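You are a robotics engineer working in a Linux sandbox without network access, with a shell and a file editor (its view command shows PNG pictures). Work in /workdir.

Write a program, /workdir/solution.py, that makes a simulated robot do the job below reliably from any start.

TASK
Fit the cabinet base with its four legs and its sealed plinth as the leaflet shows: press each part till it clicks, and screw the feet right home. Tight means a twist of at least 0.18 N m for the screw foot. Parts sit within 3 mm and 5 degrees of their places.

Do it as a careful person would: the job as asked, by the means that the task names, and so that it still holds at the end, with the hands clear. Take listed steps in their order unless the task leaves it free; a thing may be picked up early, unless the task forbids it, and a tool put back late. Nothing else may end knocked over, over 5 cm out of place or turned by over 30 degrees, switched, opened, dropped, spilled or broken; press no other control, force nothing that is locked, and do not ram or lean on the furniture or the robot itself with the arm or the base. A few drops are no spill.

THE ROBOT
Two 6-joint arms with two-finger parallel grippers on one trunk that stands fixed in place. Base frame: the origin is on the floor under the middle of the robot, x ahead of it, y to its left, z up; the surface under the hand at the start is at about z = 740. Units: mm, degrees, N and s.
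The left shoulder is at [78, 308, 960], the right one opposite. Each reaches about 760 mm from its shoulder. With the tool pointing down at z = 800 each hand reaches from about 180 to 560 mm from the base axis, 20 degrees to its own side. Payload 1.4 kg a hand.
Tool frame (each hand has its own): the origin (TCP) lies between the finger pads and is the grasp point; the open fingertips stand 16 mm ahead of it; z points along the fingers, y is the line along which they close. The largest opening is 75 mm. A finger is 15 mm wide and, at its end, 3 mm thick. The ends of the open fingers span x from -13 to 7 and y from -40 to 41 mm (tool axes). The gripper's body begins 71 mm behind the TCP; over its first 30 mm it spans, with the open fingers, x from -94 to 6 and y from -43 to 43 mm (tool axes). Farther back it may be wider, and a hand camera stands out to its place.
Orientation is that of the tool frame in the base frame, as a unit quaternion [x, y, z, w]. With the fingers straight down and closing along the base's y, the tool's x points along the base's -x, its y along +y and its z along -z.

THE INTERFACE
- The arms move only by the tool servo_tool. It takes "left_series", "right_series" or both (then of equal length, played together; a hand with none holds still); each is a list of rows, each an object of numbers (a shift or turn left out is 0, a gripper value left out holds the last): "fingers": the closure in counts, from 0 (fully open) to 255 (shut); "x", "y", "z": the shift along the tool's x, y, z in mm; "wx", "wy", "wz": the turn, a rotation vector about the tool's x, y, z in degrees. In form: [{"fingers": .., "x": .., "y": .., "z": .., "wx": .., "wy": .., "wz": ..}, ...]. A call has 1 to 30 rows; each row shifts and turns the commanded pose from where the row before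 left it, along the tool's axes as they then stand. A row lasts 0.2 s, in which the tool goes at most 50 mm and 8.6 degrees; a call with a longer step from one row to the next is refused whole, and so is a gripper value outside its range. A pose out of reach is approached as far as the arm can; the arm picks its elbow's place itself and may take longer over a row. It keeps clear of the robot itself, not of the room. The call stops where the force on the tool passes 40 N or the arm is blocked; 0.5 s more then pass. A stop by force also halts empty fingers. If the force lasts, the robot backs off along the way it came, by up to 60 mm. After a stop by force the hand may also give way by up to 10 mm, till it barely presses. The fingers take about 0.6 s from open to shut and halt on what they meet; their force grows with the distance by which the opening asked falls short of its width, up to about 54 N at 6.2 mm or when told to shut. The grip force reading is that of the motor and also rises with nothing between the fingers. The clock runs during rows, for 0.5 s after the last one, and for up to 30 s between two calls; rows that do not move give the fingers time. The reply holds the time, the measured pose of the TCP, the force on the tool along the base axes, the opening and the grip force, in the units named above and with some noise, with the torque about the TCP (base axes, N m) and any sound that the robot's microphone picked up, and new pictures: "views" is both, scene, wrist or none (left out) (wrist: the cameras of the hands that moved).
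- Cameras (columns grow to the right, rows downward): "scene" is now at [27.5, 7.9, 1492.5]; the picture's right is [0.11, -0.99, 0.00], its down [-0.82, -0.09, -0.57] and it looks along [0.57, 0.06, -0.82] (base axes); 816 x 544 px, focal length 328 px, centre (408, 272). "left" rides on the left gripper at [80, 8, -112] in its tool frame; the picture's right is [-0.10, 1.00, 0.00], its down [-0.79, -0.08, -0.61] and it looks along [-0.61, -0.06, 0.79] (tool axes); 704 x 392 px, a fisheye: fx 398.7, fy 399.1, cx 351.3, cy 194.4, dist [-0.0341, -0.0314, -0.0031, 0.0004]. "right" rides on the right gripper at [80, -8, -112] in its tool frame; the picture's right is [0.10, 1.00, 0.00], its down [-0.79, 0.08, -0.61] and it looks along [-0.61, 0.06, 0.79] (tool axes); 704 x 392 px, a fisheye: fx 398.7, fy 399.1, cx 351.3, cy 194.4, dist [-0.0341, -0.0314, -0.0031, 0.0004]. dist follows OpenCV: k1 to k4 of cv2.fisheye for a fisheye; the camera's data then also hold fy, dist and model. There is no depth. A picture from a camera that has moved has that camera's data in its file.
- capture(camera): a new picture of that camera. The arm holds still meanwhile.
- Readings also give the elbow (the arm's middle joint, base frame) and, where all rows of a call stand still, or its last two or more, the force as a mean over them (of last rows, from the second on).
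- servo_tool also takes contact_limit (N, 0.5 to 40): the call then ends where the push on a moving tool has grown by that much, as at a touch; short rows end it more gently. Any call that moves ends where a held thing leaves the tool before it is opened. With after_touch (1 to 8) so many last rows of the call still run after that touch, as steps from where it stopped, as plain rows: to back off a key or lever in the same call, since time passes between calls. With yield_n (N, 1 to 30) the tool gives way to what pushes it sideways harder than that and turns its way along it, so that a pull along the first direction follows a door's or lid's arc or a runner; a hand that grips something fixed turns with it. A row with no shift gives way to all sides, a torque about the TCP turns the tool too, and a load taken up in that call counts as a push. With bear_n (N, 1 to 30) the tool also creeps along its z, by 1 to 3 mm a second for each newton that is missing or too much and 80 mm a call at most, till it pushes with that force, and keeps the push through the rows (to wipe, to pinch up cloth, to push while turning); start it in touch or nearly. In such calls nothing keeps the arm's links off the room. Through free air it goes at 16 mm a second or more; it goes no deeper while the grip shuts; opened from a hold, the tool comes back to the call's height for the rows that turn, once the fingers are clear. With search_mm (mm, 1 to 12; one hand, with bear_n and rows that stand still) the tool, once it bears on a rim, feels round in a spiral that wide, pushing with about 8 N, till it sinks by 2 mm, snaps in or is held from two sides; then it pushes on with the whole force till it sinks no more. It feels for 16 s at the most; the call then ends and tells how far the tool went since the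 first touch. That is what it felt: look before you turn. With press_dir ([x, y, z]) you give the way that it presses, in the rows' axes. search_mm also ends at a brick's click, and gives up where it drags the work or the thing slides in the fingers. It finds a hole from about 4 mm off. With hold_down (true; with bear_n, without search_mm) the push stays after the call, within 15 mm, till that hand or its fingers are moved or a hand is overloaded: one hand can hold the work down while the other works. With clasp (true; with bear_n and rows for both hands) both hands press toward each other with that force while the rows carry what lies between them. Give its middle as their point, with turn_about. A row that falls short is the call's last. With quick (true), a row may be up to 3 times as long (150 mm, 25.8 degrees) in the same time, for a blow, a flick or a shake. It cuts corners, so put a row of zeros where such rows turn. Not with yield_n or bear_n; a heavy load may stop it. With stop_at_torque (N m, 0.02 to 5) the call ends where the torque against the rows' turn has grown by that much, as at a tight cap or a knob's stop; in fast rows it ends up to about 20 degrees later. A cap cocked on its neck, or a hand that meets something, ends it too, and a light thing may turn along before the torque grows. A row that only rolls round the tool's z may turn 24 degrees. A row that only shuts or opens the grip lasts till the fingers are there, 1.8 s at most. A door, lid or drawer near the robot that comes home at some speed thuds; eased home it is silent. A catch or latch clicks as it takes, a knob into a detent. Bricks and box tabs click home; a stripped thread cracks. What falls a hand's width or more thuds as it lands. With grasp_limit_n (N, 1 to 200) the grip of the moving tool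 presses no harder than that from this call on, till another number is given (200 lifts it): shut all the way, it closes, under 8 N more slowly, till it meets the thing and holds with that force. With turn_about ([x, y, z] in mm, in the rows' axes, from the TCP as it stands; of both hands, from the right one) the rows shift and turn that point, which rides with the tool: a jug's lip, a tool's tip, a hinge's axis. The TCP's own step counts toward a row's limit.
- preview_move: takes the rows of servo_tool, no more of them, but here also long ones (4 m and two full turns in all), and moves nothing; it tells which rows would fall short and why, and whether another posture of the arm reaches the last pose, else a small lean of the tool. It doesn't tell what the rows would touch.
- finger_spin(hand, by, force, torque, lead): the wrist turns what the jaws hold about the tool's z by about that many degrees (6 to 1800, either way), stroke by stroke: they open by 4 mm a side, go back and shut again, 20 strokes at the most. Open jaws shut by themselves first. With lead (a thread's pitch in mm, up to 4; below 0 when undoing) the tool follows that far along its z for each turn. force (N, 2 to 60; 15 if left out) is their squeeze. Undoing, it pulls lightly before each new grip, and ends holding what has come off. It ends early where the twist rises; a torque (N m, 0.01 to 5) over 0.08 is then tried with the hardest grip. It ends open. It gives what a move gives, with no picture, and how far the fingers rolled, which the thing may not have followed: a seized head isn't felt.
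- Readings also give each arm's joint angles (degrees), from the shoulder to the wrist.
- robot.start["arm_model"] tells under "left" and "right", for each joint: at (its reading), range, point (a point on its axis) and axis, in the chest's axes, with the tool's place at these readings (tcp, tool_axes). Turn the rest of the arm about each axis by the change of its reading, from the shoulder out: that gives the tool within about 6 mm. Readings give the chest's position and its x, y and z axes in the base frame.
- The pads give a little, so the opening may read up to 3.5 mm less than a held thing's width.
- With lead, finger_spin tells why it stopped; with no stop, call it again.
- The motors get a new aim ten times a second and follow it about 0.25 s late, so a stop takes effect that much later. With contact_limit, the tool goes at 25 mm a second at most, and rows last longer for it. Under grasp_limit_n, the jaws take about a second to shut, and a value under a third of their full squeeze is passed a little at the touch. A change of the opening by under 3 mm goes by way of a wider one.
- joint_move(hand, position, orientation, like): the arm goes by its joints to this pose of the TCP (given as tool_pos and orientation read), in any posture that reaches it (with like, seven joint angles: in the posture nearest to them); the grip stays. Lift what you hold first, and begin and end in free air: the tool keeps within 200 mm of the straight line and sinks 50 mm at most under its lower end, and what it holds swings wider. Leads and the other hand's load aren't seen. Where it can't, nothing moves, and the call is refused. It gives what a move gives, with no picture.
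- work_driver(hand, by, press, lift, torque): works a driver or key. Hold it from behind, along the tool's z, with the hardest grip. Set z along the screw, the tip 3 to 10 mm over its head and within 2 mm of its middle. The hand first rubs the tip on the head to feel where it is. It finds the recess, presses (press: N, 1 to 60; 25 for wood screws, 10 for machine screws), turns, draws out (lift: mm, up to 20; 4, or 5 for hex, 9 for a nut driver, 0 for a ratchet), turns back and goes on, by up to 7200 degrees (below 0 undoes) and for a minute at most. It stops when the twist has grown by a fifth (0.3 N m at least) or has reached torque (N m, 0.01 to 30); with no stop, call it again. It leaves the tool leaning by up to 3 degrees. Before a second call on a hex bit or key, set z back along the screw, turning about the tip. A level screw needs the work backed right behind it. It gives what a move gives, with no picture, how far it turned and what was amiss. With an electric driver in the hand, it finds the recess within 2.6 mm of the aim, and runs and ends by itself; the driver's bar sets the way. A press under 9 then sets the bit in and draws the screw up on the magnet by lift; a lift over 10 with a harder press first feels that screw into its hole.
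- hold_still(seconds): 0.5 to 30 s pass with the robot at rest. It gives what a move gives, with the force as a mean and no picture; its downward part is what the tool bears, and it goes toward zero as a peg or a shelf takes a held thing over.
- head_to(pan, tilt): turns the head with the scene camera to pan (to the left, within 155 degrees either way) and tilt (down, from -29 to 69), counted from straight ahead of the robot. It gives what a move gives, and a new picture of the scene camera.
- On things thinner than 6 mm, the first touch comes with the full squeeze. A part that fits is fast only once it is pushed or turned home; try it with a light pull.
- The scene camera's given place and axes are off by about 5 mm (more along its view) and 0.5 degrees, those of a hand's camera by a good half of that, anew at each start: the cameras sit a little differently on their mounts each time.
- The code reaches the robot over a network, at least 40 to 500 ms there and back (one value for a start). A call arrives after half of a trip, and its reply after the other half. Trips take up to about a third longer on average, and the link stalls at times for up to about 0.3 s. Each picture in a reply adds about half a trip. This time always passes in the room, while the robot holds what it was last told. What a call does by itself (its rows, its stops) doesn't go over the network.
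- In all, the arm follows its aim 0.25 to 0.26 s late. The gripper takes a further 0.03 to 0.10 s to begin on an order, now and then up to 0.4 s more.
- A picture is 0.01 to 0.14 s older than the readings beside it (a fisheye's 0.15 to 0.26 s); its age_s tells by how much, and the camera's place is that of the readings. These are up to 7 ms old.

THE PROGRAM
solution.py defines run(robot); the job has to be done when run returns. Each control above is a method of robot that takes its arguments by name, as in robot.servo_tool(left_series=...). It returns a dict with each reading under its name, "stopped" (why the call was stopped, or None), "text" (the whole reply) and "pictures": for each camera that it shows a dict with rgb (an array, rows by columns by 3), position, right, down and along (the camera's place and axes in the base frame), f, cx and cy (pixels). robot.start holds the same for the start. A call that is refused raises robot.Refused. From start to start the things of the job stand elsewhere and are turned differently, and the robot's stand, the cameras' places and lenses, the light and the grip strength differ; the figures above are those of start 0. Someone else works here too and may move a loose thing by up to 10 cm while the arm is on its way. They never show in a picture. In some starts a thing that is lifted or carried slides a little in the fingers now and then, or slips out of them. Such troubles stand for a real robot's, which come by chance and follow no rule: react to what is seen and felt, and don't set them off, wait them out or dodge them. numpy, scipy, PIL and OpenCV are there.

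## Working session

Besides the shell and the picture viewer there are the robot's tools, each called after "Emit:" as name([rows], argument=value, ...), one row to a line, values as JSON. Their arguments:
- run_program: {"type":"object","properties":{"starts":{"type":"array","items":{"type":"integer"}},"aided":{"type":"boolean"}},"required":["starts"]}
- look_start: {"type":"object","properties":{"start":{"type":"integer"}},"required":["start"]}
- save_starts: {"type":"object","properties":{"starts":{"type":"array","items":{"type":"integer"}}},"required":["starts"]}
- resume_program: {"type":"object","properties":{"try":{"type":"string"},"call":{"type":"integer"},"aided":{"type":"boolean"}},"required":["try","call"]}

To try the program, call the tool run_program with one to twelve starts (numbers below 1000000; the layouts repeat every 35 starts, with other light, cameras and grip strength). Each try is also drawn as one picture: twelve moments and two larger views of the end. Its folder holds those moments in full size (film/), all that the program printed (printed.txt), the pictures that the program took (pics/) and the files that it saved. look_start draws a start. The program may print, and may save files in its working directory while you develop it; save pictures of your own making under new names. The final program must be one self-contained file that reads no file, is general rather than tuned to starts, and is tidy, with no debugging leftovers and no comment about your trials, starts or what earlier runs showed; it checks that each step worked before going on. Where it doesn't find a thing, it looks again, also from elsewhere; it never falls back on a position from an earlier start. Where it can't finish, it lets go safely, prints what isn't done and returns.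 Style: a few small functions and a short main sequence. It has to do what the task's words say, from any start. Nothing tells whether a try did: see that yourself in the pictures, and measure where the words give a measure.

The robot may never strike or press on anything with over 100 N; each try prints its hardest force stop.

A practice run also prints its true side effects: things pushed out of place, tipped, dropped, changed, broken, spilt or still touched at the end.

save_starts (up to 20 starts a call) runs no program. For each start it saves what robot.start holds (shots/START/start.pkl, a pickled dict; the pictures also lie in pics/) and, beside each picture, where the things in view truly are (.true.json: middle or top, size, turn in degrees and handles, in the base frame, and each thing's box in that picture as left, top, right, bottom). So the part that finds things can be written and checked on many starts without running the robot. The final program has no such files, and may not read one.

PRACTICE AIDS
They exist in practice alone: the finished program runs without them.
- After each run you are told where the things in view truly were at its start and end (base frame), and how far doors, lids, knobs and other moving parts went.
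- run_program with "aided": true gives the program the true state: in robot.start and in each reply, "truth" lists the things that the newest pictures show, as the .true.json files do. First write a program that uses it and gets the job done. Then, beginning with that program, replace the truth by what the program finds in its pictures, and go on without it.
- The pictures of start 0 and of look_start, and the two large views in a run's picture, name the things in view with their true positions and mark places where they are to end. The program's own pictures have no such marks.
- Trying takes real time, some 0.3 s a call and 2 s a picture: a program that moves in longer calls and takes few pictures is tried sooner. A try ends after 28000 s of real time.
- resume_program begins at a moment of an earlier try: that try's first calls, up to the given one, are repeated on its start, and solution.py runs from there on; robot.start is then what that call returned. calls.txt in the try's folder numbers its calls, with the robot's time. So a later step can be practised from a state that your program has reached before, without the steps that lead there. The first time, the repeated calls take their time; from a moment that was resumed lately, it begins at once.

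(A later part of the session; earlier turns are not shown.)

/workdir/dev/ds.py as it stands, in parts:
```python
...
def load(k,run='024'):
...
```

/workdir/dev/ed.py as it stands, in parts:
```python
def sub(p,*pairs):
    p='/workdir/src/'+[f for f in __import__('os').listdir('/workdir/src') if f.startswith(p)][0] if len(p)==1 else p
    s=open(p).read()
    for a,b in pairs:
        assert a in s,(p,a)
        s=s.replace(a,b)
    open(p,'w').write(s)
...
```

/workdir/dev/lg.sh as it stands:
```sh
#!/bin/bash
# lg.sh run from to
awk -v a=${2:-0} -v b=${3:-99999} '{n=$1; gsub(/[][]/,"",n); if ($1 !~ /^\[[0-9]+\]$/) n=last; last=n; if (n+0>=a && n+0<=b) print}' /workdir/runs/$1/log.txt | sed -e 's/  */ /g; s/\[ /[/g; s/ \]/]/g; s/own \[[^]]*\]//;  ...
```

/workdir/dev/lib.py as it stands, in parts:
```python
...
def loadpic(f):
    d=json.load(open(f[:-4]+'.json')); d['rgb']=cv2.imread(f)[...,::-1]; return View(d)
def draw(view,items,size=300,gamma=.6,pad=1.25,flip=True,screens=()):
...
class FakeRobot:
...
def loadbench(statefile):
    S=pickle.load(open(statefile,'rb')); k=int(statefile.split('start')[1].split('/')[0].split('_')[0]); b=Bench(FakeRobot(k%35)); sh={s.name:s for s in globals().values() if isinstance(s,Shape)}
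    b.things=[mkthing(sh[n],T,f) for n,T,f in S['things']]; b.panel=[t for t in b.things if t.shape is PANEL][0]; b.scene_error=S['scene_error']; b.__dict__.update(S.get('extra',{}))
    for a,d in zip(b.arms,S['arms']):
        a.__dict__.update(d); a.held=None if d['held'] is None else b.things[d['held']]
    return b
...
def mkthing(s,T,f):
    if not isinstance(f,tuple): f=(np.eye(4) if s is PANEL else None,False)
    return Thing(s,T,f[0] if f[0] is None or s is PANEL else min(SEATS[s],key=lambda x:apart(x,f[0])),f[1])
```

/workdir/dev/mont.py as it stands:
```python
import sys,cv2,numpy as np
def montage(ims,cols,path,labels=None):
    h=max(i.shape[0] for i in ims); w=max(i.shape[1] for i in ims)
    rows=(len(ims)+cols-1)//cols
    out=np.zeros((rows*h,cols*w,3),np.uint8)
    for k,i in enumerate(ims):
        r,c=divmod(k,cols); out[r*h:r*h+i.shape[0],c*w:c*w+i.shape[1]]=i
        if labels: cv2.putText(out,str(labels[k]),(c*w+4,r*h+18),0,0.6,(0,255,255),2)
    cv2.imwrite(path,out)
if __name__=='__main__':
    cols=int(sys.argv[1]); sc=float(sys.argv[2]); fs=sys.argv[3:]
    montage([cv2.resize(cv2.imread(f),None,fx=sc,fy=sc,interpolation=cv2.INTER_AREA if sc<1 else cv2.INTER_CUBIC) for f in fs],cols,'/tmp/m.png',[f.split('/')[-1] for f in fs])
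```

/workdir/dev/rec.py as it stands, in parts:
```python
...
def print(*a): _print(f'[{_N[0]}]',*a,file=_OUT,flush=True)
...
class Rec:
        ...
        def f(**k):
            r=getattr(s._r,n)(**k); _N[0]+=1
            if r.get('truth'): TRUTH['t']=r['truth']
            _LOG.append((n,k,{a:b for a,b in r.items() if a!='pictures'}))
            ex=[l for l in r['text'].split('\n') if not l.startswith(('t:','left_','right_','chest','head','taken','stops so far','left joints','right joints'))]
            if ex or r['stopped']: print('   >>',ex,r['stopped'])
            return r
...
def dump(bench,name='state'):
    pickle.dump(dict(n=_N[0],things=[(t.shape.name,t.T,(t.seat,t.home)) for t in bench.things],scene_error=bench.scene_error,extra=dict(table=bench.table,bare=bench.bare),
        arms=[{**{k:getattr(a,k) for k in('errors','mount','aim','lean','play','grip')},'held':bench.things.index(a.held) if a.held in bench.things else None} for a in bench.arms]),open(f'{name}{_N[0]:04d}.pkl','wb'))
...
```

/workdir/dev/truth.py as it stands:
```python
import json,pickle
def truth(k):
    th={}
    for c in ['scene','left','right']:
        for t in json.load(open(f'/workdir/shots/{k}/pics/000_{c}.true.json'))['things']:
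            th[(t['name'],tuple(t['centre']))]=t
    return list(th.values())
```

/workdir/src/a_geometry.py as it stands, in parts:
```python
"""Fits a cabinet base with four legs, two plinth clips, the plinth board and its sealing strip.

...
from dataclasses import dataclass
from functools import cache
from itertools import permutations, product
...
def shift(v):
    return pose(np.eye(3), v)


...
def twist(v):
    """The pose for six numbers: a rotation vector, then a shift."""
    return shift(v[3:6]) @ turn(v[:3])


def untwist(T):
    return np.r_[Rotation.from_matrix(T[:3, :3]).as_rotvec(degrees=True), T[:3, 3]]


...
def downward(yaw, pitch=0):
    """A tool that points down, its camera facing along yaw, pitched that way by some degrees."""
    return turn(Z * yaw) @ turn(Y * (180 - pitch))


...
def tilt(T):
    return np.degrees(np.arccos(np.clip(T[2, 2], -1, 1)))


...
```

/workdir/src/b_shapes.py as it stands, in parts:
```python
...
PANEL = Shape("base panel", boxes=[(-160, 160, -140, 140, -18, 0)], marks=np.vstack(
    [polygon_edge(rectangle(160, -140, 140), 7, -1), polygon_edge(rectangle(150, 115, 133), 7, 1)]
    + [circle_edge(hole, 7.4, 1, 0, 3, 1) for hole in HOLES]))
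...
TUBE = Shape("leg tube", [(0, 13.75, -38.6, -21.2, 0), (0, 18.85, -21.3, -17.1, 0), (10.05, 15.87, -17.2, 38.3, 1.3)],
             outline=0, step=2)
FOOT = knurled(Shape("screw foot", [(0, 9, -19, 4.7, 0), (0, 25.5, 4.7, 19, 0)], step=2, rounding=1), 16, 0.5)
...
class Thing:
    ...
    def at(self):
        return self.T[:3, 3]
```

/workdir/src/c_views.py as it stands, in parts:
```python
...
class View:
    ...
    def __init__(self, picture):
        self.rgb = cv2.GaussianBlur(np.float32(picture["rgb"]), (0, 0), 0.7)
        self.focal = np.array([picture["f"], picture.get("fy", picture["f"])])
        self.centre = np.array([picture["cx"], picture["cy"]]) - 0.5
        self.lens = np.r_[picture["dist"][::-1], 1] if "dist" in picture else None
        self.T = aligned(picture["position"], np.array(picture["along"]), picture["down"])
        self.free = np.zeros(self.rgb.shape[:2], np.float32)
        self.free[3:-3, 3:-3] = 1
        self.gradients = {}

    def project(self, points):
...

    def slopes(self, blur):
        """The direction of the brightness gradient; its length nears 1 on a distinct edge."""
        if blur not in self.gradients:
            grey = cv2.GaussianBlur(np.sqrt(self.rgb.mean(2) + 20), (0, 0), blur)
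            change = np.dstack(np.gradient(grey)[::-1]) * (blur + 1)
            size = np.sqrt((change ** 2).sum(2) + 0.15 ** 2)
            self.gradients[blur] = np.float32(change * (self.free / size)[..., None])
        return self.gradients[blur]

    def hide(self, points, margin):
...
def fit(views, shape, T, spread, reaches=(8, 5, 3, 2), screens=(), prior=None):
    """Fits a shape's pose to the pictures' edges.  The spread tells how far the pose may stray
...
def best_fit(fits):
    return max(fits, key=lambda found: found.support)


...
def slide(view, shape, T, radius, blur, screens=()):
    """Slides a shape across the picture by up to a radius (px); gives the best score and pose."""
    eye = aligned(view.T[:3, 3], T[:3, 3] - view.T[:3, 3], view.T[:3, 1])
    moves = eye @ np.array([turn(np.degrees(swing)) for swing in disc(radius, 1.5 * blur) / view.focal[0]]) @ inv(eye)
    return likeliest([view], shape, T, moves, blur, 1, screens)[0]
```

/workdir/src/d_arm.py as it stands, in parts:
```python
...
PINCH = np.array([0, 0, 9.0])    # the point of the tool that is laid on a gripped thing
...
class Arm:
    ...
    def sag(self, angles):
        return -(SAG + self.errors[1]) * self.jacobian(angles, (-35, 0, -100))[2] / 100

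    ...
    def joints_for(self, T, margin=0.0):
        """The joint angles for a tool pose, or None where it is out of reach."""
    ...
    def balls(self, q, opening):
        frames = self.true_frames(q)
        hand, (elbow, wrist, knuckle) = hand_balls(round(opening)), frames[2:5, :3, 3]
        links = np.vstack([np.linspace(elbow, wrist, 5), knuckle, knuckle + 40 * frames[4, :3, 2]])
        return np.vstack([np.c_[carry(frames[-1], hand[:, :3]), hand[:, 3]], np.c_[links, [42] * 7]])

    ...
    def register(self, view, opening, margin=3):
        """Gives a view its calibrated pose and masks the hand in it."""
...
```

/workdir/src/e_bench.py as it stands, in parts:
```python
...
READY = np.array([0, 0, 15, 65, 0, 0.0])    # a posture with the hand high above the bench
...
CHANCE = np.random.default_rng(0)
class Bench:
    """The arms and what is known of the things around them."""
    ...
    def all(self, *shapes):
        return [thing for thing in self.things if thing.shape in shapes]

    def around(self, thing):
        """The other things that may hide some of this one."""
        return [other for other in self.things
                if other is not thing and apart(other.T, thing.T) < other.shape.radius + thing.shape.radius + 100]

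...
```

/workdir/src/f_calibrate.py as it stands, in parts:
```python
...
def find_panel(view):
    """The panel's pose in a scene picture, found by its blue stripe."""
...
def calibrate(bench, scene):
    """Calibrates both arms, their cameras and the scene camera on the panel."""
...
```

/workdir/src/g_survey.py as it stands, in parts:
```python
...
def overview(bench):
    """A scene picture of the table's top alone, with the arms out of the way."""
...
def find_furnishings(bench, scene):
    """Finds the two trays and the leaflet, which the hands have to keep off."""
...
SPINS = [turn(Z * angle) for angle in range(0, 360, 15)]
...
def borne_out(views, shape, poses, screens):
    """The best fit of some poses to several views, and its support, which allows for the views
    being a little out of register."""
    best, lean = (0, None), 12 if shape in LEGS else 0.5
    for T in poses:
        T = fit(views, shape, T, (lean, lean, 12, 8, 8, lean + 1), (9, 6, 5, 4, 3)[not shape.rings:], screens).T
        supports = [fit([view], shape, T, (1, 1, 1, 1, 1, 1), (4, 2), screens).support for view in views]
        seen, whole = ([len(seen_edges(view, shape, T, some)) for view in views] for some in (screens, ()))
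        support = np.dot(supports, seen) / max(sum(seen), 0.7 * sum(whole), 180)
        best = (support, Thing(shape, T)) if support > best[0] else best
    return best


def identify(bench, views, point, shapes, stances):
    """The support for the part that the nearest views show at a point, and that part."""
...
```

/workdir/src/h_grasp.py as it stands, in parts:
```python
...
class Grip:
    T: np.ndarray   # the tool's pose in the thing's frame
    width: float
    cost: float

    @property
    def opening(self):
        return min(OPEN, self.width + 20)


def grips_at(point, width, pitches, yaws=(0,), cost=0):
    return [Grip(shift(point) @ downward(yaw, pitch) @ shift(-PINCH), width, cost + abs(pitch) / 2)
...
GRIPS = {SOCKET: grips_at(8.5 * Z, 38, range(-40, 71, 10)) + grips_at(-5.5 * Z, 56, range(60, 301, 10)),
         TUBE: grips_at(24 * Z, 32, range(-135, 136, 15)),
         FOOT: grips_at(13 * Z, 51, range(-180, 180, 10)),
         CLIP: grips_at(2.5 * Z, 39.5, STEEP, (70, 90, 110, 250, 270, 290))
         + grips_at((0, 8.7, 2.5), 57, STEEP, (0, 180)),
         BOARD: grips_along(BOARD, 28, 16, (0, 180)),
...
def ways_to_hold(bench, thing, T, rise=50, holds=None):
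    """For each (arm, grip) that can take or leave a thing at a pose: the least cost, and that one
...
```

```bash
cd /workdir; for k in 2 3 5 8 11 14 16 19; do echo "-- $k"; W=140 dev/lg.sh 025_start$k | grep -E "plan plinth clip|inspect plinth clip|poised.*, 85[0-9]\]" | sed -e 's/plinth clip//; s/F \[[^]]*\]//' ; done; W=200 dev/lg.sh 025_start22 370 410 | grep -E "part|choose|regrip|plan|pick|gone"; grep "part leg tube.*True" runs/025_start22/log.txt
```

```text
-- 2
[321] plan  right [115. 45.] pitch 0 [0. -0. 11.5] 39.5
[332] poised [-1.2 -0.5 0.7] rot [-0.4 -0.9 0.1]  [([439, -136, 855], -84, 1)]
[333] poised [1.6 -0.2 0.1] rot [-0. -0. -0.1]  [([442, -136, 855], -85, 1)]
[335] poised [-0.6 -1.4 -0.3] rot [-0. -0.5 0.1]  [([440, -137, 854], -84, 0)]
[337] poised [-0.5 0.3 0.5] rot [-0.1 0.2 0.1]  [([440, -136, 855], -84, 1)]
[347] inspect  0.74 [0. 0. 1. -0.7 -0.2 -0.8] ([([440, -135, 794], -85, 0)], [([377, -26], -85.0)])
[349] plan  left [-115. 45.] pitch 0 [-0. 8.7 11.5] 57
[362] poised [0.4 0.4 -0.2] rot [-0.3 0.2 0.2]  [([421, 95, 855], -84, 1)]
[372] inspect  0.67 [0. -0.1 -0.4 -0.2 -0.8 -0.1] ([([419, 94, 794], -85, 0)], [([377, -26], -85.0)])
-- 3
[388] plan  right [115. 45.] pitch 0 [0. -0. 11.5] 39.5
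[401] poised [-1.5 -0.2 0.6] rot [-0.2 -0.3 0.1]  [([384, -168, 856], -87, 1)]
[403] poised [-0.9 -0. 0.5] rot [0.1 -0.4 0.]  [([384, -168, 856], -87, 0)]
[405] poised [-0.6 0.2 0.5] rot [-0.3 -0.2 -0.]  [([385, -167, 856], -87, 1)]
[415] inspect  0.8 [-0.1 -0. 0.9 0.1 0.3 -1.1] ([([386, -168, 794], -87, 0)], [([328, -54], -87.0)])
-- 5
[281] plan  right [115. 45.] pitch 0 [-0. 8.7 11.5] 57
[293] poised [0.1 0.4 0.] rot [-0.1 0. 0.1]  [([493, -53, 854], -83, 1)]
[303] inspect  0.72 [0. -0.1 -0.7 0. -0.5 0.] ([([492, -55, 794], -84, 0)], [([426, 54], -83.0)])
[305] plan  left [-115. 45.] pitch 15 [-0. -2.3 11.2] 39.5
[318] poised [0.1 -0.3 3.2] rot [-0.3 0.1 0.2]  [([465, 174, 858], -83, 1)]
[328] inspect  0.73 [-0.1 0. -15.1 0.4 -0.3 -2.2] ([([465, 174, 794], -84, 0)], [([426, 54], -83.0)])
[338] inspect  0.76 [0. 0. -0.9 0.4 -1.1 -1.3] ([([465, 174, 794], -84, 0)], [([426, 54], -83.0)])
[350] inspect  0.75 [0. -0. -24. 0.2 -0.2 -1.3] ([([466, 174, 794], -90, 0)], [([426, 54], -84.0)])
[360] inspect  0.77 [-0. 0. -54. 0.4 -0.8 -1.5] ([([466, 174, 794], -90, 0)], [([426, 54], -84.0)])
-- 8
[341] plan  right [115. 45.] pitch 0 [0. 8.7 11.5] 57
[352] poised [0.2 -0.9 0.1] rot [0. -0.1 -0.1]  [([423, -157, 856], -87, 1)]
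[356] poised [1.2 -0.9 -0.7] rot [0.3 -0.1 -0.2]  [([424, -157, 855], -87, 1)]
[358] poised [-0.3 -0.6 -0.4] rot [0. -0.2 0.2]  [([423, -156, 855], -87, 1)]
[363] poised [0.7 -0.5 0.7] rot [-0. 0.2 0.2]  [([423, -156, 856], -87, 0)]
[373] inspect  0.69 [0. -0. 0.5 -0.3 -0.4 0.1] ([([423, -154, 794], -87, 0)], [([364, -42], -87.0)])
[375] plan  left [-115. 45.] pitch 0 [-0. -0. 11.5] 39.5
[391] poised [-0.3 -0.5 0.7] rot [-0.4 -0.3 0.1]  [([412, 75, 856], -88, 0)]
[401] inspect  0.72 [0. 0. -6. 0.4 0.2 -0.8] ([([413, 75, 794], -88, 0)], [([364, -42], -87.0)])
-- 11
[317] plan  right [115. 45.] pitch 0 [-0. 8.7 11.5] 57
[331] poised [0.1 -1.8 -0.6] rot [-0.4 -0.4 0.1]  [([383, -207, 853], -86, 1)]
[332] poised [-0. -1.6 -0.2] rot [0. -0.1 0.1]  [([383, -207, 853], -85, 1)]
[334] poised [-0.3 0.1 -0.1] rot [0.4 0.3 0.4]  [([383, -205, 854], -86, 1)]
[344] inspect  0.61 [-0. -0. -90. -0.3 -0.8 0.2] ([([382, -205, 794], -86, 0)], [([320, -94], -86.0)])
[354] inspect  0.67 [-0. -0.1 -0.7 0.1 -0.8 -0.3] ([([382, -205, 794], -86, 0)], [([320, -94], -86.0)])
[366] inspect  0.73 [-0.1 0. 24.1 -0.4 0.2 -1.1] ([([382, -205, 794], -84, 0)], [([320, -94], -86.0)])
[376] inspect  0.76 [-0.1 0. 3.2 -0.5 -0.7 -0.7] ([([382, -205, 794], -84, 0)], [([320, -94], -86.0)])
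[387] inspect  0.69 [-0.1 0. 24.1 -0.2 0.2 0.3] ([([382, -205, 794], -84, 0)], [([320, -94], -86.0)])
[397] inspect  0.71 [-0.1 -0. 54.1 -0.4 -0.6 -0.7] ([([382, -205, 794], -84, 0)], [([320, -94], -86.0)])
-- 14
[413] plan  right [115. 45.] pitch 0 [0. -0. 11.5] 39.5
[424] poised [-0.5 -1.3 0.2] rot [0. -0.5 0.3]  [([356, -221, 855], -93, 1)]
[426] poised [-0.8 -1.2 -0.6] rot [-0.4 -0.2 -0.3]  [([356, -220, 854], -93, 1)]
[428] poised [-0.5 -0.2 -0.5] rot [-0.2 -0.1 -0.1]  [([356, -219, 854], -93, 1)]
[438] inspect  0.72 [0. 0. 1. 0.2 0.4 -0.6] ([([357, -219, 794], -93, 0)], [([311, -100], -94.0)])
-- 16
[410] plan  left [-115. 45.] pitch 15 [-0.8 -2.2 11.2] 39.5
[420] poised [-2.5 -0.1 -1.1] rot [-0.2 -0.3 0.]  [([473, 50, 854], -93, 3)]
[421] poised [1.2 -1.1 2.1] rot [0.2 -0.1 -0.1]  [([477, 50, 857], -93, 2)]
[423] poised [0. 0.7 0.4] rot [-1.1 0.9 -0.6]  [([475, 51, 855], -93, 2)]
[433] inspect  0.74 [-0. -0. -36. 0.6 -0.2 -1.2] ([([475, 50, 794], -92, 0)], [([420, -64], -91.0)])
-- 19
[314] plan  left [-115. 45.] pitch 0 [0. 8.7 11.5] 57
[325] poised [-0.2 -1.4 1.3] rot [0.4 -0.1 -0.]  [([449, 124, 857], -93, 1)]
[327] poised [0.5 0.8 0.3] rot [-0.3 -0.1 0.1]  [([449, 125, 856], -92, 1)]
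[329] poised [-0.1 -0.8 0.4] rot [0. -0.3 0.1]  [([449, 124, 856], -93, 1)]
[339] inspect  0.61 [0. 0.1 97.7 -0. -0.3 0.3] ([([448, 126, 794], -93, 0)], [([390, 14], -93.0)])
[349] inspect  0.67 [-0. 0.1 0.9 -0.3 -0.4 -0.5] ([([448, 126, 794], -93, 0)], [([390, 14], -93.0)])
[363] inspect  0.71 [0. -0. -18. 0.3 0.1 0.2] ([([448, 125, 794], -97, 0)], [([390, 14], -93.0)])
[373] inspect  0.7 [0. -0. -48. 0.3 -0.3 -0.3] ([([448, 125, 794], -97, 0)], [([390, 14], -93.0)])
[370] choose leg tube [[25, 20], [300, 300]] [16, 1] [18, 18] (1, 0)
[370] plan leg tube left [-115. -100.] pitch 0 [-0. 0. 33.] 32
[373] pick leg tube left [265.5 130.7 787.8] 0 0.57 [0.7 -0.6 0. 0.3 -0.5 -1.9]
[393] gone leg tube [627.6 226.5 759.7] 0.00070170086
[407] part leg tube 0.24 [601.9 229. 776.4] 11 False
[407] part leg tube 0.22 [232.7 -803.4 783.4] 7 False
[407] part leg tube 0.24 [601.9 229. 776.4] 11 False
[407] part leg tube 0.22 [232.7 -803.4 783.4] 7 False
[407] part leg tube 0.62 [630. 225.2 758.] 93 True
[407] part leg tube 0.32 [250.7 -793.9 766.3] 95 False
[408] choose leg tube [[300]] [0] [18] (0,)
[408] 5 ['run', 'work', 'fit_next', 'put_in', 'choose']
[100] part leg tube 0.78 [ 250.2 -310.1  786.4] 0 True
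[100] part leg tube 0.71 [ 329.8 -309.2  786.8] 0 True
[100] part leg tube 0.66 [265.5 130.7 787.8] 0 True
[100] part leg tube 0.65 [627.6 226.5 759.7] 92 True
[407] part leg tube 0.62 [630.  225.2 758. ] 93 True
```

```bash
cd /workdir; cat > dev/sm.py <<'E'
import re,sys
# one token per part: shape/side/pitch hops,dips,min panel support,seconds
for r in sys.argv[1:]:
    out=[]; cur=None; t0=0
    for l in open(f'runs/{r}/log.txt'):
        m=re.search(r'plan \w+ (\w+) (\w)\w+ .*pitch (\d+)',l)
        if m: cur=dict(n=m[1][:2]+m[2].upper()+m[3],h=0,d=0,p=1,x='')
        if cur is None: cur=dict(n='',h=0,d=0,p=1,x='')
        if 'poised' in l: cur['h']+=1
        if ' dip ' in l: cur['d']+=1
        m=re.search(r' panel (0\.\d+)',l)
        if m: cur['p']=min(cur['p'],float(m[1]))
        for k,c in (('Setback','!'),('] regrip','G'),('] looked','s'),('thud','T'),('crack','C'),('pop','P')):
            if k in l: out.append(c) if c in 'G' else cur.__setitem__('x',cur['x']+c)
        m=re.search(r'== t ([\d.]+)',l)
        if m: t=float(m[1]); out.append(f"{cur['n']}:{cur['h']}/{cur['d']}/{cur['p']*100:.0f}{cur['x']}:{t-t0:.0f}s"); t0=t; cur=None
    print(r[4:],' '.join(out),f'T={t0:.0f}')
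E
python3 dev/sm.py 025_start{1,2,3,5,7,8,11,14,16,19,22}; grep -h "gone" runs/025_*/log.txt | cut -c1-90 | wc -l; grep "gone" runs/025_*/log.txt | cut -c10-90; cat dev/lib.py
```

```text
start1 :0/0/100ss:272s soR30:2/1/94ss:97s soL0:0/0/100T!ssssss:388s soL0:5/1/89ss:106s soR0:4/1/90:54s T=916
start2 :0/0/100ss:246s soR30:0/0/100!s:56s soR30:0/0/100!s:50s soR0:1/1/85:44s soL0:1/1/93:46s soL10:3/1/93:45s soR20:2/1/97:51s tuR0:2/1/81:41s tuL0:2/1/89:49s tuL0:1/1/89:37s tuR0:3/1/88:59s clR0:4/1/90:56s clL0:1/1/92:56s foR0:1/1/6!:539s T=1376
start3 :0/0/100ssss:307s soL0:2/1/74:46s soR0:2/1/84:48s G G soR0:2/1/91:140s soR50:12/5/83:106s tuR15:1/1/88:38s tuL0:0/0/33!:57s tuR0:4/1/85:53s tuL0:3/1/86:52s tuL15:1/1/85:40s clR0:3/1/88:53s T=939
start5 :0/0/100ss:199s soL0:2/1/89:40s soR10:7/2/92:61s soL10:2/1/96:47s soR0:2/1/96:42s tuL0:1/1/89:37s tuL45:2/1/91:34s tuL0:2/1/87:32s tuR0:4/1/89:43s clR0:1/1/94:41s clL15:1/1/91!:54s :0/0/93!:33s :0/0/94!ssss:354s T=1017
start7 :0/0/100ss:226s soR0:5/1/86:53s soR0:4/1/91:50s soL20:1/1/89:45s soL0:2/1/97:44s tuR0:19/9/57!sss:244s tuR15:2/1/87:56s tuR0:1/1/87:38s tuR60:0/0/0!:58s tuL15:2/1/89:44s tuR15:4/1/84ss:105s T=962
start8 :0/0/100ss:259s soL50:1/1/86:47s soR0:2/1/85:57s soR30:2/1/89:51s soL0:2/1/87:52s tuR0:4/1/82:54s tuL0:2/1/93:51s tuR0:3/1/49!s:93s tuR0:2/1/87:43s tuR45:5/1/89s:76s clR0:4/3/89:67s clL0:1/1/93!:72s T=923
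start11 :0/0/100ssss:305s soL0:4/1/44:57s soR20:5/1/52:57s soR0:2/1/93:41s soL0:2/1/94:47s tuR0:3/1/80:50s tuR15:1/1/97:37s tuL0:1/1/90:44s tuL0:3/1/91:45s clR0:3/1/89!:78s :0/0/87!:46s :0/0/88!:41s :0/0/91!sssss:513s T=1363
start14 :0/0/100ss:250s soR0:0/0/58!:54s soR0:1/0/56!:59s soR0:2/0/58!:59s soR0:2/1/92:41s soR10:3/1/87:40s soL0:3/1/92:50s soL10:0/0/18!ss:100s soL0:1/1/92:38s tuR0:3/1/83:53s tuR0:2/1/71:46s tuL0:1/1/94:45s tuL30:3/1/89:43s clR0:3/1/88:55s T=935
start16 :0/0/100ss:262s soR0:3/1/81:47s soL40:3/2/84:58s soR0:2/1/88:51s soL0:2/1/97:47s tuR45:2/1/90:50s tuR0:5/1/89:49s tuL15:29/12/40!:218s tuL15:2/1/91:40s tuL0:1/1/88:34s clL15:3/1/89!:58s T=914
start19 :0/0/100sss:255s G G soL10:1/1/85:131s soR0:2/2/94:46s soR0:1/1/96:33s soL0:2/1/97:44s tuL30:3/1/90:40s tuR30:2/1/93:44s tuR0:2/1/91:43s tuL0:1/1/93:38s clL0:3/1/90!:57s :0/0/89!:42s :0/0/90!sssss:394s T=1168
start22 :0/0/100ssss:279s soR0:3/1/88:46s soR0:2/1/91:38s soL0:5/2/88:59s soL0:36/12/53!:213s soL0:5/1/86:49s tuR0:1/1/86:46s tuR0:2/1/90:34s tuL0:2/1/92ss:80s :0/0/100!:4s :0/0/100!:3s :0/0/100!:3s T=855
7
start1/log.txt:[126] gone screw foot [ 623.1 -347.7  758.6] 0.0
start1/log.txt:[316] gone leg socket [503.7 429.6 758.7] 0.018536817
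start14/log.txt:[279] gone plinth clip [392.4 137.4 773. ] 0.0
start22/log.txt:[393] gone leg tube [627.6 226.5 759.7] 0.00070170086
start7/log.txt:[403] gone screw foot [661.  126.4 758.9] 0.0
start7/log.txt:[403] gone screw foot [ 602.6 -382.4  759.3] 0.16551332
start8/log.txt:[331] gone screw foot [ 578.7 -389.6  759.3] 0.0149721615
import glob,sys,pickle,json,os
os.environ['OMP_NUM_THREADS']='1'; os.environ['OPENBLAS_NUM_THREADS']='1'
sys.path.insert(0,'/workdir/dev')
for _f in sorted(glob.glob('/workdir/src/*.py')): exec(compile(open(_f).read(),_f,'exec'))
from mont import montage
np.set_printoptions(precision=2,suppress=True,linewidth=200)
def loadpic(f):
    d=json.load(open(f[:-4]+'.json')); d['rgb']=cv2.imread(f)[...,::-1]; return View(d)
def draw(view,items,size=300,gamma=.6,pad=1.25,flip=True,screens=()):
    px=[view.project(seen_edges(view,s,T,screens)[:,:3]) for s,T in items]
    a=np.vstack(px)
    if not len(a): a=np.array([[0,0],[700,390.]])
    c=(a.min(0)+a.max(0))/2; r=max(10,(a.max(0)-a.min(0)).max()/2*pad); k=size/2/r*(-1 if flip and view.lens is not None else 1)
    M=np.array([[k,0,size/2-k*c[0]],[0,k,size/2-k*c[1]]])
    im=(view.rgb[...,::-1]/255)**gamma*255; im[view.free<.5,0]+=40
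    im=np.ascontiguousarray(np.clip(cv2.warpAffine(np.float32(im),M,(size,size),flags=cv2.INTER_CUBIC),0,255).astype(np.uint8))
    for p,col in zip(px,[(0,0,255),(0,255,0),(255,255,0),(0,255,255)]*9):
        for u in p@M[:,:2].T+M[:,2]: cv2.circle(im,tuple(int(x*8) for x in u),7,col,-1,cv2.LINE_AA,3)
    return im
class FakeRobot:
    def __init__(s,k): s.start=pickle.load(open(f'/workdir/shots/{k}/start.pkl','rb'))
def runviews(R):
    L,V=pickle.load(open(R+'/log.pkl','rb'))
    fs=sorted([f for f in glob.glob(R+'/pics/*.png') if 'scene' not in f and not os.path.basename(f).startswith('000')],key=lambda f:int(os.path.basename(f).split('_')[0]))
    fs=fs[-len(V):]
    for f,v in zip(fs,V): v['f']=f
    return L,V
def getview(v,arm=None):
    w=loadpic(v['f']); w.q=v['q']; w.n=v['n']
    if arm: arm.register(w,v['w'])
    return w
def replay(R,side):
    """yield (call no, aim, q, reply) by integrating rows"""
    k=int(R.split('start')[1].split('_')[0]); L,V=pickle.load(open(R+'/log.pkl','rb')); a=Arm(FakeRobot(k),side); T=a.frames(a.q)[-1]
    for i,(n,kk,r) in enumerate(L):
        if n=='servo_tool' and side+'_series' in kk:
            for row in kk[side+'_series']: T=T@twist([row.get(c,0) for c in ('wx','wy','wz','x','y','z')])
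            a.read(r); yield i+1,a.joints_for(T),a.q.copy(),r,a
def loadbench(statefile):
    S=pickle.load(open(statefile,'rb')); k=int(statefile.split('start')[1].split('/')[0].split('_')[0]); b=Bench(FakeRobot(k%35)); sh={s.name:s for s in globals().values() if isinstance(s,Shape)}
    b.things=[mkthing(sh[n],T,f) for n,T,f in S['things']]; b.panel=[t for t in b.things if t.shape is PANEL][0]; b.scene_error=S['scene_error']; b.__dict__.update(S.get('extra',{}))
    for a,d in zip(b.arms,S['arms']):
        a.__dict__.update(d); a.held=None if d['held'] is None else b.things[d['held']]
    return b
def viewsof(R,b):
    L,V=runviews(R); D={v['n']:v for v in V}
    return (lambda n: getview(D[n],b.arms[D[n]['side']=='right'])),D
def show(*a,**k): pass
def mkthing(s,T,f):
    if not isinstance(f,tuple): f=(np.eye(4) if s is PANEL else None,False)
    return Thing(s,T,f[0] if f[0] is None or s is PANEL else min(SEATS[s],key=lambda x:apart(x,f[0])),f[1])
```

```bash
cd /workdir; cat dev/ed.py; ls runs/025_start9/pics/*.png | sed 's/.*\///; s/.png//' | tr '\n' ' ' | cut -c1-900; cat > dev/t46.py <<'E'
from lib import *
R='runs/025_start9'; fs=sorted(glob.glob(R+'/pics/*.png'))[3:]
b=Bench(FakeRobot(9)); nom=Bench(FakeRobot(9))
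def hv(f):
    v=loadpic(f); a=nom.arms['right' in f]; T=v.T@inv(a.mount); q=a.joints_for(T); v.q=q+a.sag(q); return v
sc=[f for f in fs if 'scene' in f]; hs=[f for f in fs if 'scene' not in f]
scene=loadpic(sc[0]); seen=find_panel(scene); b.panel=Thing(PANEL,seen,np.eye(4)); b.things.append(b.panel)
calibration_views=lambda bench,arm:[hv(f) for f in hs[:20] if arm.side in f]
import lib; lib.calibration_views=calibration_views; calibrate(b,scene)
for a in b.arms: a.q=READY+[75*a.outward,0,0,0,0,0]
class Rb:
    def capture(s,camera):
        d=json.load(open(sc[1][:-4]+'.json')); d['rgb']=cv2.imread(sc[1])[...,::-1]; return dict(pictures=dict(scene=d))
b.robot=Rb(); scene=overview(b); find_furnishings(b,scene)
views=[b.arms['right' in f].register(hv(f),75) for f in hs[20:43]]
pickle.dump(([(t.shape.name,t.T) for t in b.things],b.table,b.bare,[(f,v.q) for f,v in zip(hs[20:43],views)],[(a.errors,a.mount) for a in b.arms],b.scene_error),open('/tmp/s9.pkl','wb'))
ims=[]
for p in ([334,181,768.],[413,179,768.]):
    s,t=identify(b,views,np.array(p),[TUBE],SPINS[:1]); print(s,t.at,tilt(t.T))
    ims+=[draw(v,[(TUBE,t.T)],screens=b.around(t)) for v in identify.views]
montage(ims,6,'/tmp/m.png')
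print([t for t in json.load(open(glob.glob('shots/9/pics/*scene.true.json')[0]))['things'] if 'tube' in t['name']] if 0 else '')
E
python3 dev/t46.py
```

```text
def sub(p,*pairs):
    p='/workdir/src/'+[f for f in __import__('os').listdir('/workdir/src') if f.startswith(p)][0] if len(p)==1 else p
    s=open(p).read()
    for a,b in pairs:
        assert a in s,(p,a)
        s=s.replace(a,b)
    open(p,'w').write(s)
def fn(p,name,new):
    """replace a top-level function"""
    import re
    p='/workdir/src/'+[f for f in __import__('os').listdir('/workdir/src') if f.startswith(p)][0]
    s=open(p).read(); a=s.index(f'\ndef {name}(')+1; m=re.search(r'\n\n\n',s[a:]); b=a+m.start()+1 if m else len(s)
    open(p,'w').write(s[:a]+new+s[b:] if new else s[:a]+s[b+2:])
000_left 000_right 000_scene 004_scene 008_left 010_left 013_left 015_left 018_left 020_left 023_left 025_left 028_left 030_left 037_right 040_right 042_right 045_right 047_right 050_right 052_right 055_right 057_right 060_right 063_scene 066_scene 067_scene 068_left 071_left 073_left 076_left 078_left 081_left 083_left 086_left 088_left 090_left 093_left 096_left 098_left 100_right 103_right 106_right 108_right 110_right 113_right 115_right 117_right 119_right 122_right 124_left 127_left 129_left 131_left 134_left 136_left 138_left 140_left 143_left 145_left 147_left 150_left 152_left 155_left 157_left 159_left 161_left 164_left 166_left 168_left 170_left 172_left 175_left 177_left 179_left 181_left 183_left 186_left 188_left 190_left 192_left 194_left 197_left 200_left 202_right 205_right 207_right 209_right 211_right 214_right 216_right 218_right 220_right 222_right 224_right 227_righ
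calib [1.62 1.47 2.28 2.05 1.57 1.46 1.6  0.78 2.18 1.4  1.54 2.1  1.18 1.67 0.6  1.29 2.03 1.33 1.53 0.98] [  0.     0.   -85.92 426.86 -46.37 758.  ]
0.40181152299622797 [333.38 186.61 793.33] 2.34045159544655
0.6826146087565208 [411.16 177.55 789.7 ] 0.9418717992636834
```

View /tmp/m.png

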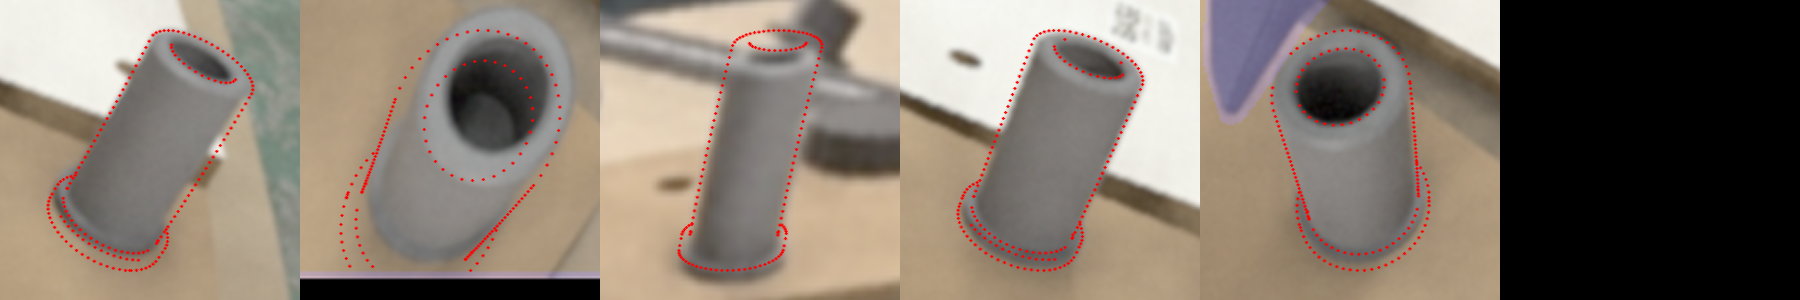

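```bash
cd /workdir; grep -n "\.rgb\|\.free\|gradients\|\.colour" src/*.py dev/lib.py dev/rec.py dev/ds.py dev/t41.py dev/dry.py | grep -v "^src/c_" | cut -c1-170; cat dev/ds.py dev/t41.py dev/t45.py
```

```text
src/f_calibrate.py:33:    red, _, blue = np.moveaxis(plan_view(view, view.rgb, TABLE + 18), 2, 0)
src/f_calibrate.py:70:    mean.rgb, mean.free, mean.T = np.mean([view.rgb for view in views], 0), np.ones_like(mean.free), arm.mount
src/g_survey.py:46:    scene.free *= cv2.fillConvexPoly(0 * scene.free, np.int32(scene.project(bench.table)), 1)
src/g_survey.py:56:    brown = np.clip((warmth - 0.02) / 0.06, 0, 1) + 0.6 * grey_map(bench, scene) * scene.free
src/g_survey.py:59:    paper = plan_view(scene, scene.free * (warmth < -0.08) * (brightness > 1), TABLE) * (from_panel > 25)
src/g_survey.py:74:    feature = np.where(scene.free, feature, feature.max())
src/g_survey.py:131:    blank.free = cv2.erode(blank.free, np.ones((75, 75)))
src/g_survey.py:171:        rest.free = view.free.copy()
src/g_survey.py:175:        view.colour = (2 * colour(bench, view) - 1) * rest.free
src/g_survey.py:182:    return sample(view.colour, view.project(points @ moves[:, :3, :3].swapaxes(1, 2) + moves[:, None, :3, 3])).sum(1)
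src/i_insert.py:49:        view.T, view.free = watcher.camera_at(q), blank.free.copy()
dev/lib.py:15:    im=(view.rgb[...,::-1]/255)**gamma*255; im[view.free<.5,0]+=40
dev/rec.py:28:    im=(view.rgb[...,::-1]/255)**gamma*255; im[view.free<.5,0]+=25
dev/dry.py:19:def look(a): v=copy(V[1]); v.free=np.ones_like(v.free); v.q=a.q; return a.register(v,a.width)
from lib import *
import lib,time
from truth import truth
KS=[3,4,10,12,19,22,24,28,29,30,31,34]
SH={s.name:s for s in (SOCKET,TUBE,FOOT,CLIP,BOARD,STRIP)}; SH['plinth seal']=STRIP
def load(k,run='024'):
    R=f'/workdir/runs/{run}_start{k}'; b=loadbench(sorted(glob.glob(R+'/state*.pkl'))[0])
    f=sorted(glob.glob(R+'/pics/*scene.png'))[2]
    def sc_():
        v=loadpic(f); v.T=v.T@b.scene_error; [a.hide_in(v) for a in b.arms]; v.hide(STAND.points,4); return v
    for a in b.arms: a.q=READY+[75*a.outward,0,0,0,0,0]
    b.scene=sc_; p=lib.park; lib.park=lambda *a:0; sc=overview(b); lib.park=p
    get,D=viewsof(R,b); V=[get(n) for n in sorted(D)]
    for v in V: v.side=D[v.n]['side']
    return b,sc,V[:20],V[20:]
from ds import *
ims=[];N=[]
for k in map(int,sys.argv[1:]):
    b,v,C,V=load(k); TT=[t for t in truth(k) if t['name'] in SH]; t0=time.time(); out=[]
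    off=b.panel.at-[t['centre'] for t in truth(k) if 'panel' in t['name']][0]-9*Z
    b.things=[t for t in b.things if t.shape not in (BOARD,STRIP)]; pool=[V]
    lib.look_over=lambda b,a,p: pool.pop() if pool else []
    def pr(*a):
        if a[0]=='part': a[2]>.35 and out.append(f'{a[1].split()[1][0]}{a[2]}'+(f'/{a[4]}' if a[4]>6 else '')+'x'*(not a[5]))
        else: out.append(f'{a[1][-5:]}{a[2]}{a[3][2:].round()}')
    lib.print=pr; survey(b,v); bad=[]
    for t in b.things:
        if t.shape in WANTED and t.shape is not STRIP:
            tt=min(TT,key=lambda x:norm(x['centre']+off-t.at)); d=t.at-tt['centre']-off; tt['got']=1
            if not(tt['name']==t.shape.name and norm(d)<12 and abs(tilt(t.T)-tt['tilt'])<5 and (t.shape not in(CLIP,) or abs(wrapped(heading(t.T[:3,0])-tt['yaw']))<4)): bad.append((t.shape.name,d.round(),round(tilt(t.T)),tt['tilt'],tt['yaw']))
        if t.shape in (STRIP,BOARD):
            for e in ends_of(t):
                for w in views_of(V,e,[],1): ims.append(draw(w,[(t.shape,t.T)],260,pad=1.1)); N.append(str(k))
    print(k,round(time.time()-t0),*out,'BAD',bad,'MISSED',[(t['name'],t['centre'],t['tilt']) for t in TT if 'got' not in t])
    pickle.dump([(t.shape.name,t.T) for t in b.things],open(f'/tmp/things{k}.pkl','wb'))
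if ims: montage(ims,6,f'/tmp/m{sys.argv[1]}.png',N)
from ds import *
sh={s.name:s for s in list(globals().values()) if isinstance(s,Shape)}
for k in map(int,sys.argv[1:]):
    b,v,C,V=load(k); b.things=[mkthing(sh[n],T,False) for n,T in pickle.load(open(f'/tmp/things{k}.pkl','rb'))]; b.panel=b.all(PANEL)[0]; out=[]; t0=time.time()
    lib.print=lambda *a: a[0]=='regrip' and out.append(f'[R{a[1]} {a[2]} {a[3][0]} p{a[4]} w{a[5]} {a[6][:2].round()} {a[7]}]')
    def pu(b,a,t,g): a.held=t
    def sd(b,a,T): a.held.T=T; a.held=None
    lib.pick_up=pu; lib.set_down=sd
    for shape in SEATS:
        out.append(shape.name[-5:]+':')
        try:
            for _ in range(12):
                if all(t.home for t in b.all(shape)): break
                t,now,seat,then=choose(b,shape); c,h=cheapest(now,then)
                if not h: regrip(b,t,now,then); continue
                t.seat=seat; t.home=True; t.T=b.panel.T@seat; out.append(f'{h[0].side[0]}{c:.0f}p{180-tilt(h[1].T):.0f}'+(f'w{h[1].width}' if shape is CLIP else ''))
                if shape is FOOT: out[-1]+=f's{longest_stroke(b,t)[2]:.0f}'
        except Setback as e: out.append(f'FAIL {e} {[(t.at.round(),round(tilt(t.T))) for t in b.all(shape) if not t.home]}')
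    print(k,round(time.time()-t0),*out,flush=True)
```

```bash
cd /workdir; cat > /tmp/e1.py <<'E'
import sys; sys.path.insert(0,'dev')
from ed import *
sub('a',("from functools import cache","from functools import cache, lru_cache"))
sub('c',('''        self.rgb = cv2.GaussianBlur(np.float32(picture["rgb"]), (0, 0), 0.7)
''','''        self.raw = picture["rgb"]
'''),("np.zeros(self.rgb.shape[:2], np.float32)","np.zeros(self.raw.shape[:2], np.float32)"),
('''        self.gradients = {}
''','''
    @property
    @lru_cache(6)
    def rgb(self):
        return cv2.GaussianBlur(np.float32(self.raw), (0, 0), 0.7)
'''),
('''    def slopes(self, blur):
        """The direction of the brightness gradient; its length nears 1 on a distinct edge."""
        if blur not in self.gradients:
            grey = cv2.GaussianBlur(np.sqrt(self.rgb.mean(2) + 20), (0, 0), blur)
            change = np.dstack(np.gradient(grey)[::-1]) * (blur + 1)
            size = np.sqrt((change ** 2).sum(2) + 0.15 ** 2)
            self.gradients[blur] = np.float32(change * (self.free / size)[..., None])
        return self.gradients[blur]
''','''    @lru_cache(6)
    def slopes(self, blur):
        """The direction of the brightness gradient; its length nears 1 on a distinct edge."""
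        grey = cv2.GaussianBlur(np.sqrt(self.rgb.mean(2) + 20), (0, 0), blur)
        change = np.dstack(np.gradient(grey)[::-1]) * (blur + 1)
        size = np.sqrt((change ** 2).sum(2) + 0.15 ** 2)
        return np.float32(change * (self.free / size)[..., None])
'''))
sub('f',("mean.rgb, mean.free, mean.T = np.mean([view.rgb for view in views], 0)","mean.raw, mean.free, mean.T = np.mean([view.raw for view in views], 0)"))
sub('g',("supports = [fit([view], shape, T, (1, 1, 1, 1, 1, 1), (4, 2), screens).support for view in views]",
 "supports = [best_fit(fit([view], shape, near, (1, 1, 1, 1, 1, 1), (4, 2), screens)\n                             for near in (T, slide(view, shape, T, 11, 1.5, screens)[1])).support for view in views]"))
E
python3 /tmp/e1.py; python3 dev/t46.py; cat > dev/t47.py <<'E'
from ds import *
sh={s.name:s for s in list(globals().values()) if isinstance(s,Shape)}
b1=loadbench('runs/025_start22/state0408.pkl'); t1=[t for t in b1.all(TUBE) if t.seat is None][0]
b2,v,C,V=load(29); b2.things=[mkthing(sh[n],T,False) for n,T in pickle.load(open(f'/tmp/things29.pkl','rb'))]; t2=max(b2.all(FOOT),key=lambda t:t.at[0])
for b,t in((b1,t1),(b2,t2)):
    print(t.at,t.T[:3,2],[(o.shape.name,o.at.round()) for o in b.around(t)]); t0=time.time()
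    G=[]
    for g in CHANCE.choice(GRIPS[t.shape],500):
        d=CHANCE.uniform(-1,1,6)*[0,8,25,10,0,4]*([1,1,.4,1,1,1] if t.shape is FOOT else 1); G.append(Grip(g.T@shift(PINCH)@twist(d)@shift(-PINCH),g.width,norm(d))); G[-1].d=d; G[-1].p=180-tilt(g.T)
    w=ways_to_hold(b,t,t.T,50,list(product(b.arms,G))); print(len(w),time.time()-t0)
    for (a,g),(c,T) in sorted(w.items(),key=lambda i:i[1][0])[:6]: print(a.side,round(c),g.d,g.p,180-tilt(T@g.T))
E
python3 dev/t47.py
```

```text
calib [1.61 1.46 2.27 2.05 1.56 1.47 1.6  0.78 2.17 1.41 1.54 2.1  1.18 1.66 0.59 1.27 2.03 1.33 1.53 0.99] [  0.     0.   -85.92 426.86 -46.37 758.  ]
0.42656856813824556 [333.39 186.56 793.33] 2.2500105395497565
0.710986696573705 [411.15 177.56 789.69] 0.9730722727645668

[630.02 225.22 758.03] [ 0.99 -0.11 -0.05] [("robot's stand", array([0., 0., 0.])), ('tray', array([380., 179., 765.])), ('leaflet', array([646., -78., 740.])), ('sealing strip', array([384., 311., 749.])), ('screw foot', array([563., 154., 760.]))]
31 1.1022024154663086
left 16 [ 0.    7.53 -2.93 -1.87  0.    1.54] 135.0 34.68462122554922
left 16 [-0.   -7.71  4.   -6.18  0.   -3.14] 120.0 34.91729417976637
left 19 [ 0.    5.37 11.25 -8.63  0.    2.67] 135.0 39.06621344902888
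left 20 [-0.    6.8  -0.54  8.26  0.   -1.17] 135.0 35.41058108514832
left 20 [-0.    3.24 15.89 -5.08  0.   -2.58] 135.0 41.06886214149503
left 21 [-0.   -4.67  7.5   6.57  0.   -1.55] 120.0 31.86698317664826
[ 772.82 -226.2   757.36] [-0.01  0.01  1.  ] [('leaflet', array([708., 135., 740.]))]
0 0.957801342010498
```

```bash
cd /workdir; cat >> dev/t46.py <<'E'
s,t=identify(b,views,np.array([334,181,768.]),[TUBE],SPINS[:1]); ims=[]
for v in identify.views:
    sc_=b.around(t); n=slide(v,TUBE,t.T,11,1.5,sc_)[1]; f=fit([v],TUBE,n,(1,1,1,1,1,1),(4,2),sc_); n2=slide(v,TUBE,t.T,25,1.5,sc_)[1]; f2=fit([v],TUBE,n2,(2,2,2,3,3,3),(5,3,2),sc_); P=fit([v],PANEL,b.panel.T,(1,1,1,5,5,5))
    print(v.q,f.support,f.T[:3,3],f2.support,f2.T[:3,3],norm(v.T[:3,3]-t.at),P.support,untwist(inv(b.panel.T)@P.T)); ims+=[draw(v,[(TUBE,f.T)],screens=sc_),draw(v,[(TUBE,f2.T)],screens=sc_)]
montage(ims,6,'/tmp/m.png')
from truth import truth
print([t['centre'] for t in truth(9) if 'tube' in t['name'] or 'panel' in t['name']])
E
python3 dev/t46.py; cat >> dev/t47.py <<'E'
a=b.arms[1]
for pitch in (40,45,50,55,60,65):
  for yaw in (6,186):
    T=shift(t.at+13*Z)@downward(yaw,pitch if yaw<90 else -pitch)@shift(-PINCH); ok=[d for d in range(0,90,2) if a.joints_for(shift(-d*X)@T,1) is not None]
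    if ok:
        q=a.joints_for(shift(-ok[0]*X)@T,1); B=a.balls(q,71); print(pitch,yaw,ok[0],q,(B[:,2]-B[:,3]).min())
E
python3 dev/t47.py | tail -8
```

```text
calib [1.61 1.46 2.27 2.05 1.56 1.47 1.6  0.78 2.17 1.41 1.54 2.1  1.18 1.66 0.59 1.27 2.03 1.33 1.53 0.99] [  0.     0.   -85.92 426.86 -46.37 758.  ]
0.42656856813824556 [333.39 186.56 793.33] 2.2500105395497565
0.710986696573705 [411.15 177.56 789.69] 0.9730722727645668

[  2.89  39.17  -7.96  75.75 -30.37  68.2 ] 0.44087240573354575 [333.54 186.24 793.11] 0.45712852779334906 [333.34 186.09 793.  ] 256.0883097783821 0.7222846374353665 [-0.47  0.03 -0.07  1.31 -3.36  1.53]
[-22.41  27.68   6.8   48.94  26.05   3.86] 0.3960449731966505 [332.49 181.53 794.4 ] 0.5346403809098599 [332.92 180.09 789.21] 194.90918439933776 0.7900420911905577 [-0.12 -0.08 -0.1   0.57  0.65  1.12]
[[420.0, -44.0, 749.0], [325.0, 180.0, 786.0], [308.0, -284.0, 786.0], [405.0, 180.0, 786.0], [388.0, -277.0, 786.0]]
[ 772.82 -226.2   757.36] [-0.01  0.01  1.  ] [('leaflet', array([708., 135., 740.]))]
0 1.0592143535614014
40 6 64 [  6.21  78.76 -60.27  32.14   0.83   0.35] 761.0225118646282
45 6 44 [  6.    80.61 -61.38  26.31   0.95   0.19] 761.0364484948981
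50 6 26 [  5.82  82.14 -61.47  19.8    1.08   0.07] 759.8409970556655
55 6 10 [  5.66  83.53 -60.94  12.81   1.21  -0.01] 745.8462261539004
60 6 0 [  5.56  82.38 -54.81   2.78   1.3   -0.03] 731.8344092272966
65 6 0 [  5.55  78.88 -43.28 -10.26   1.31  -0.  ] 717.9135190777449
```

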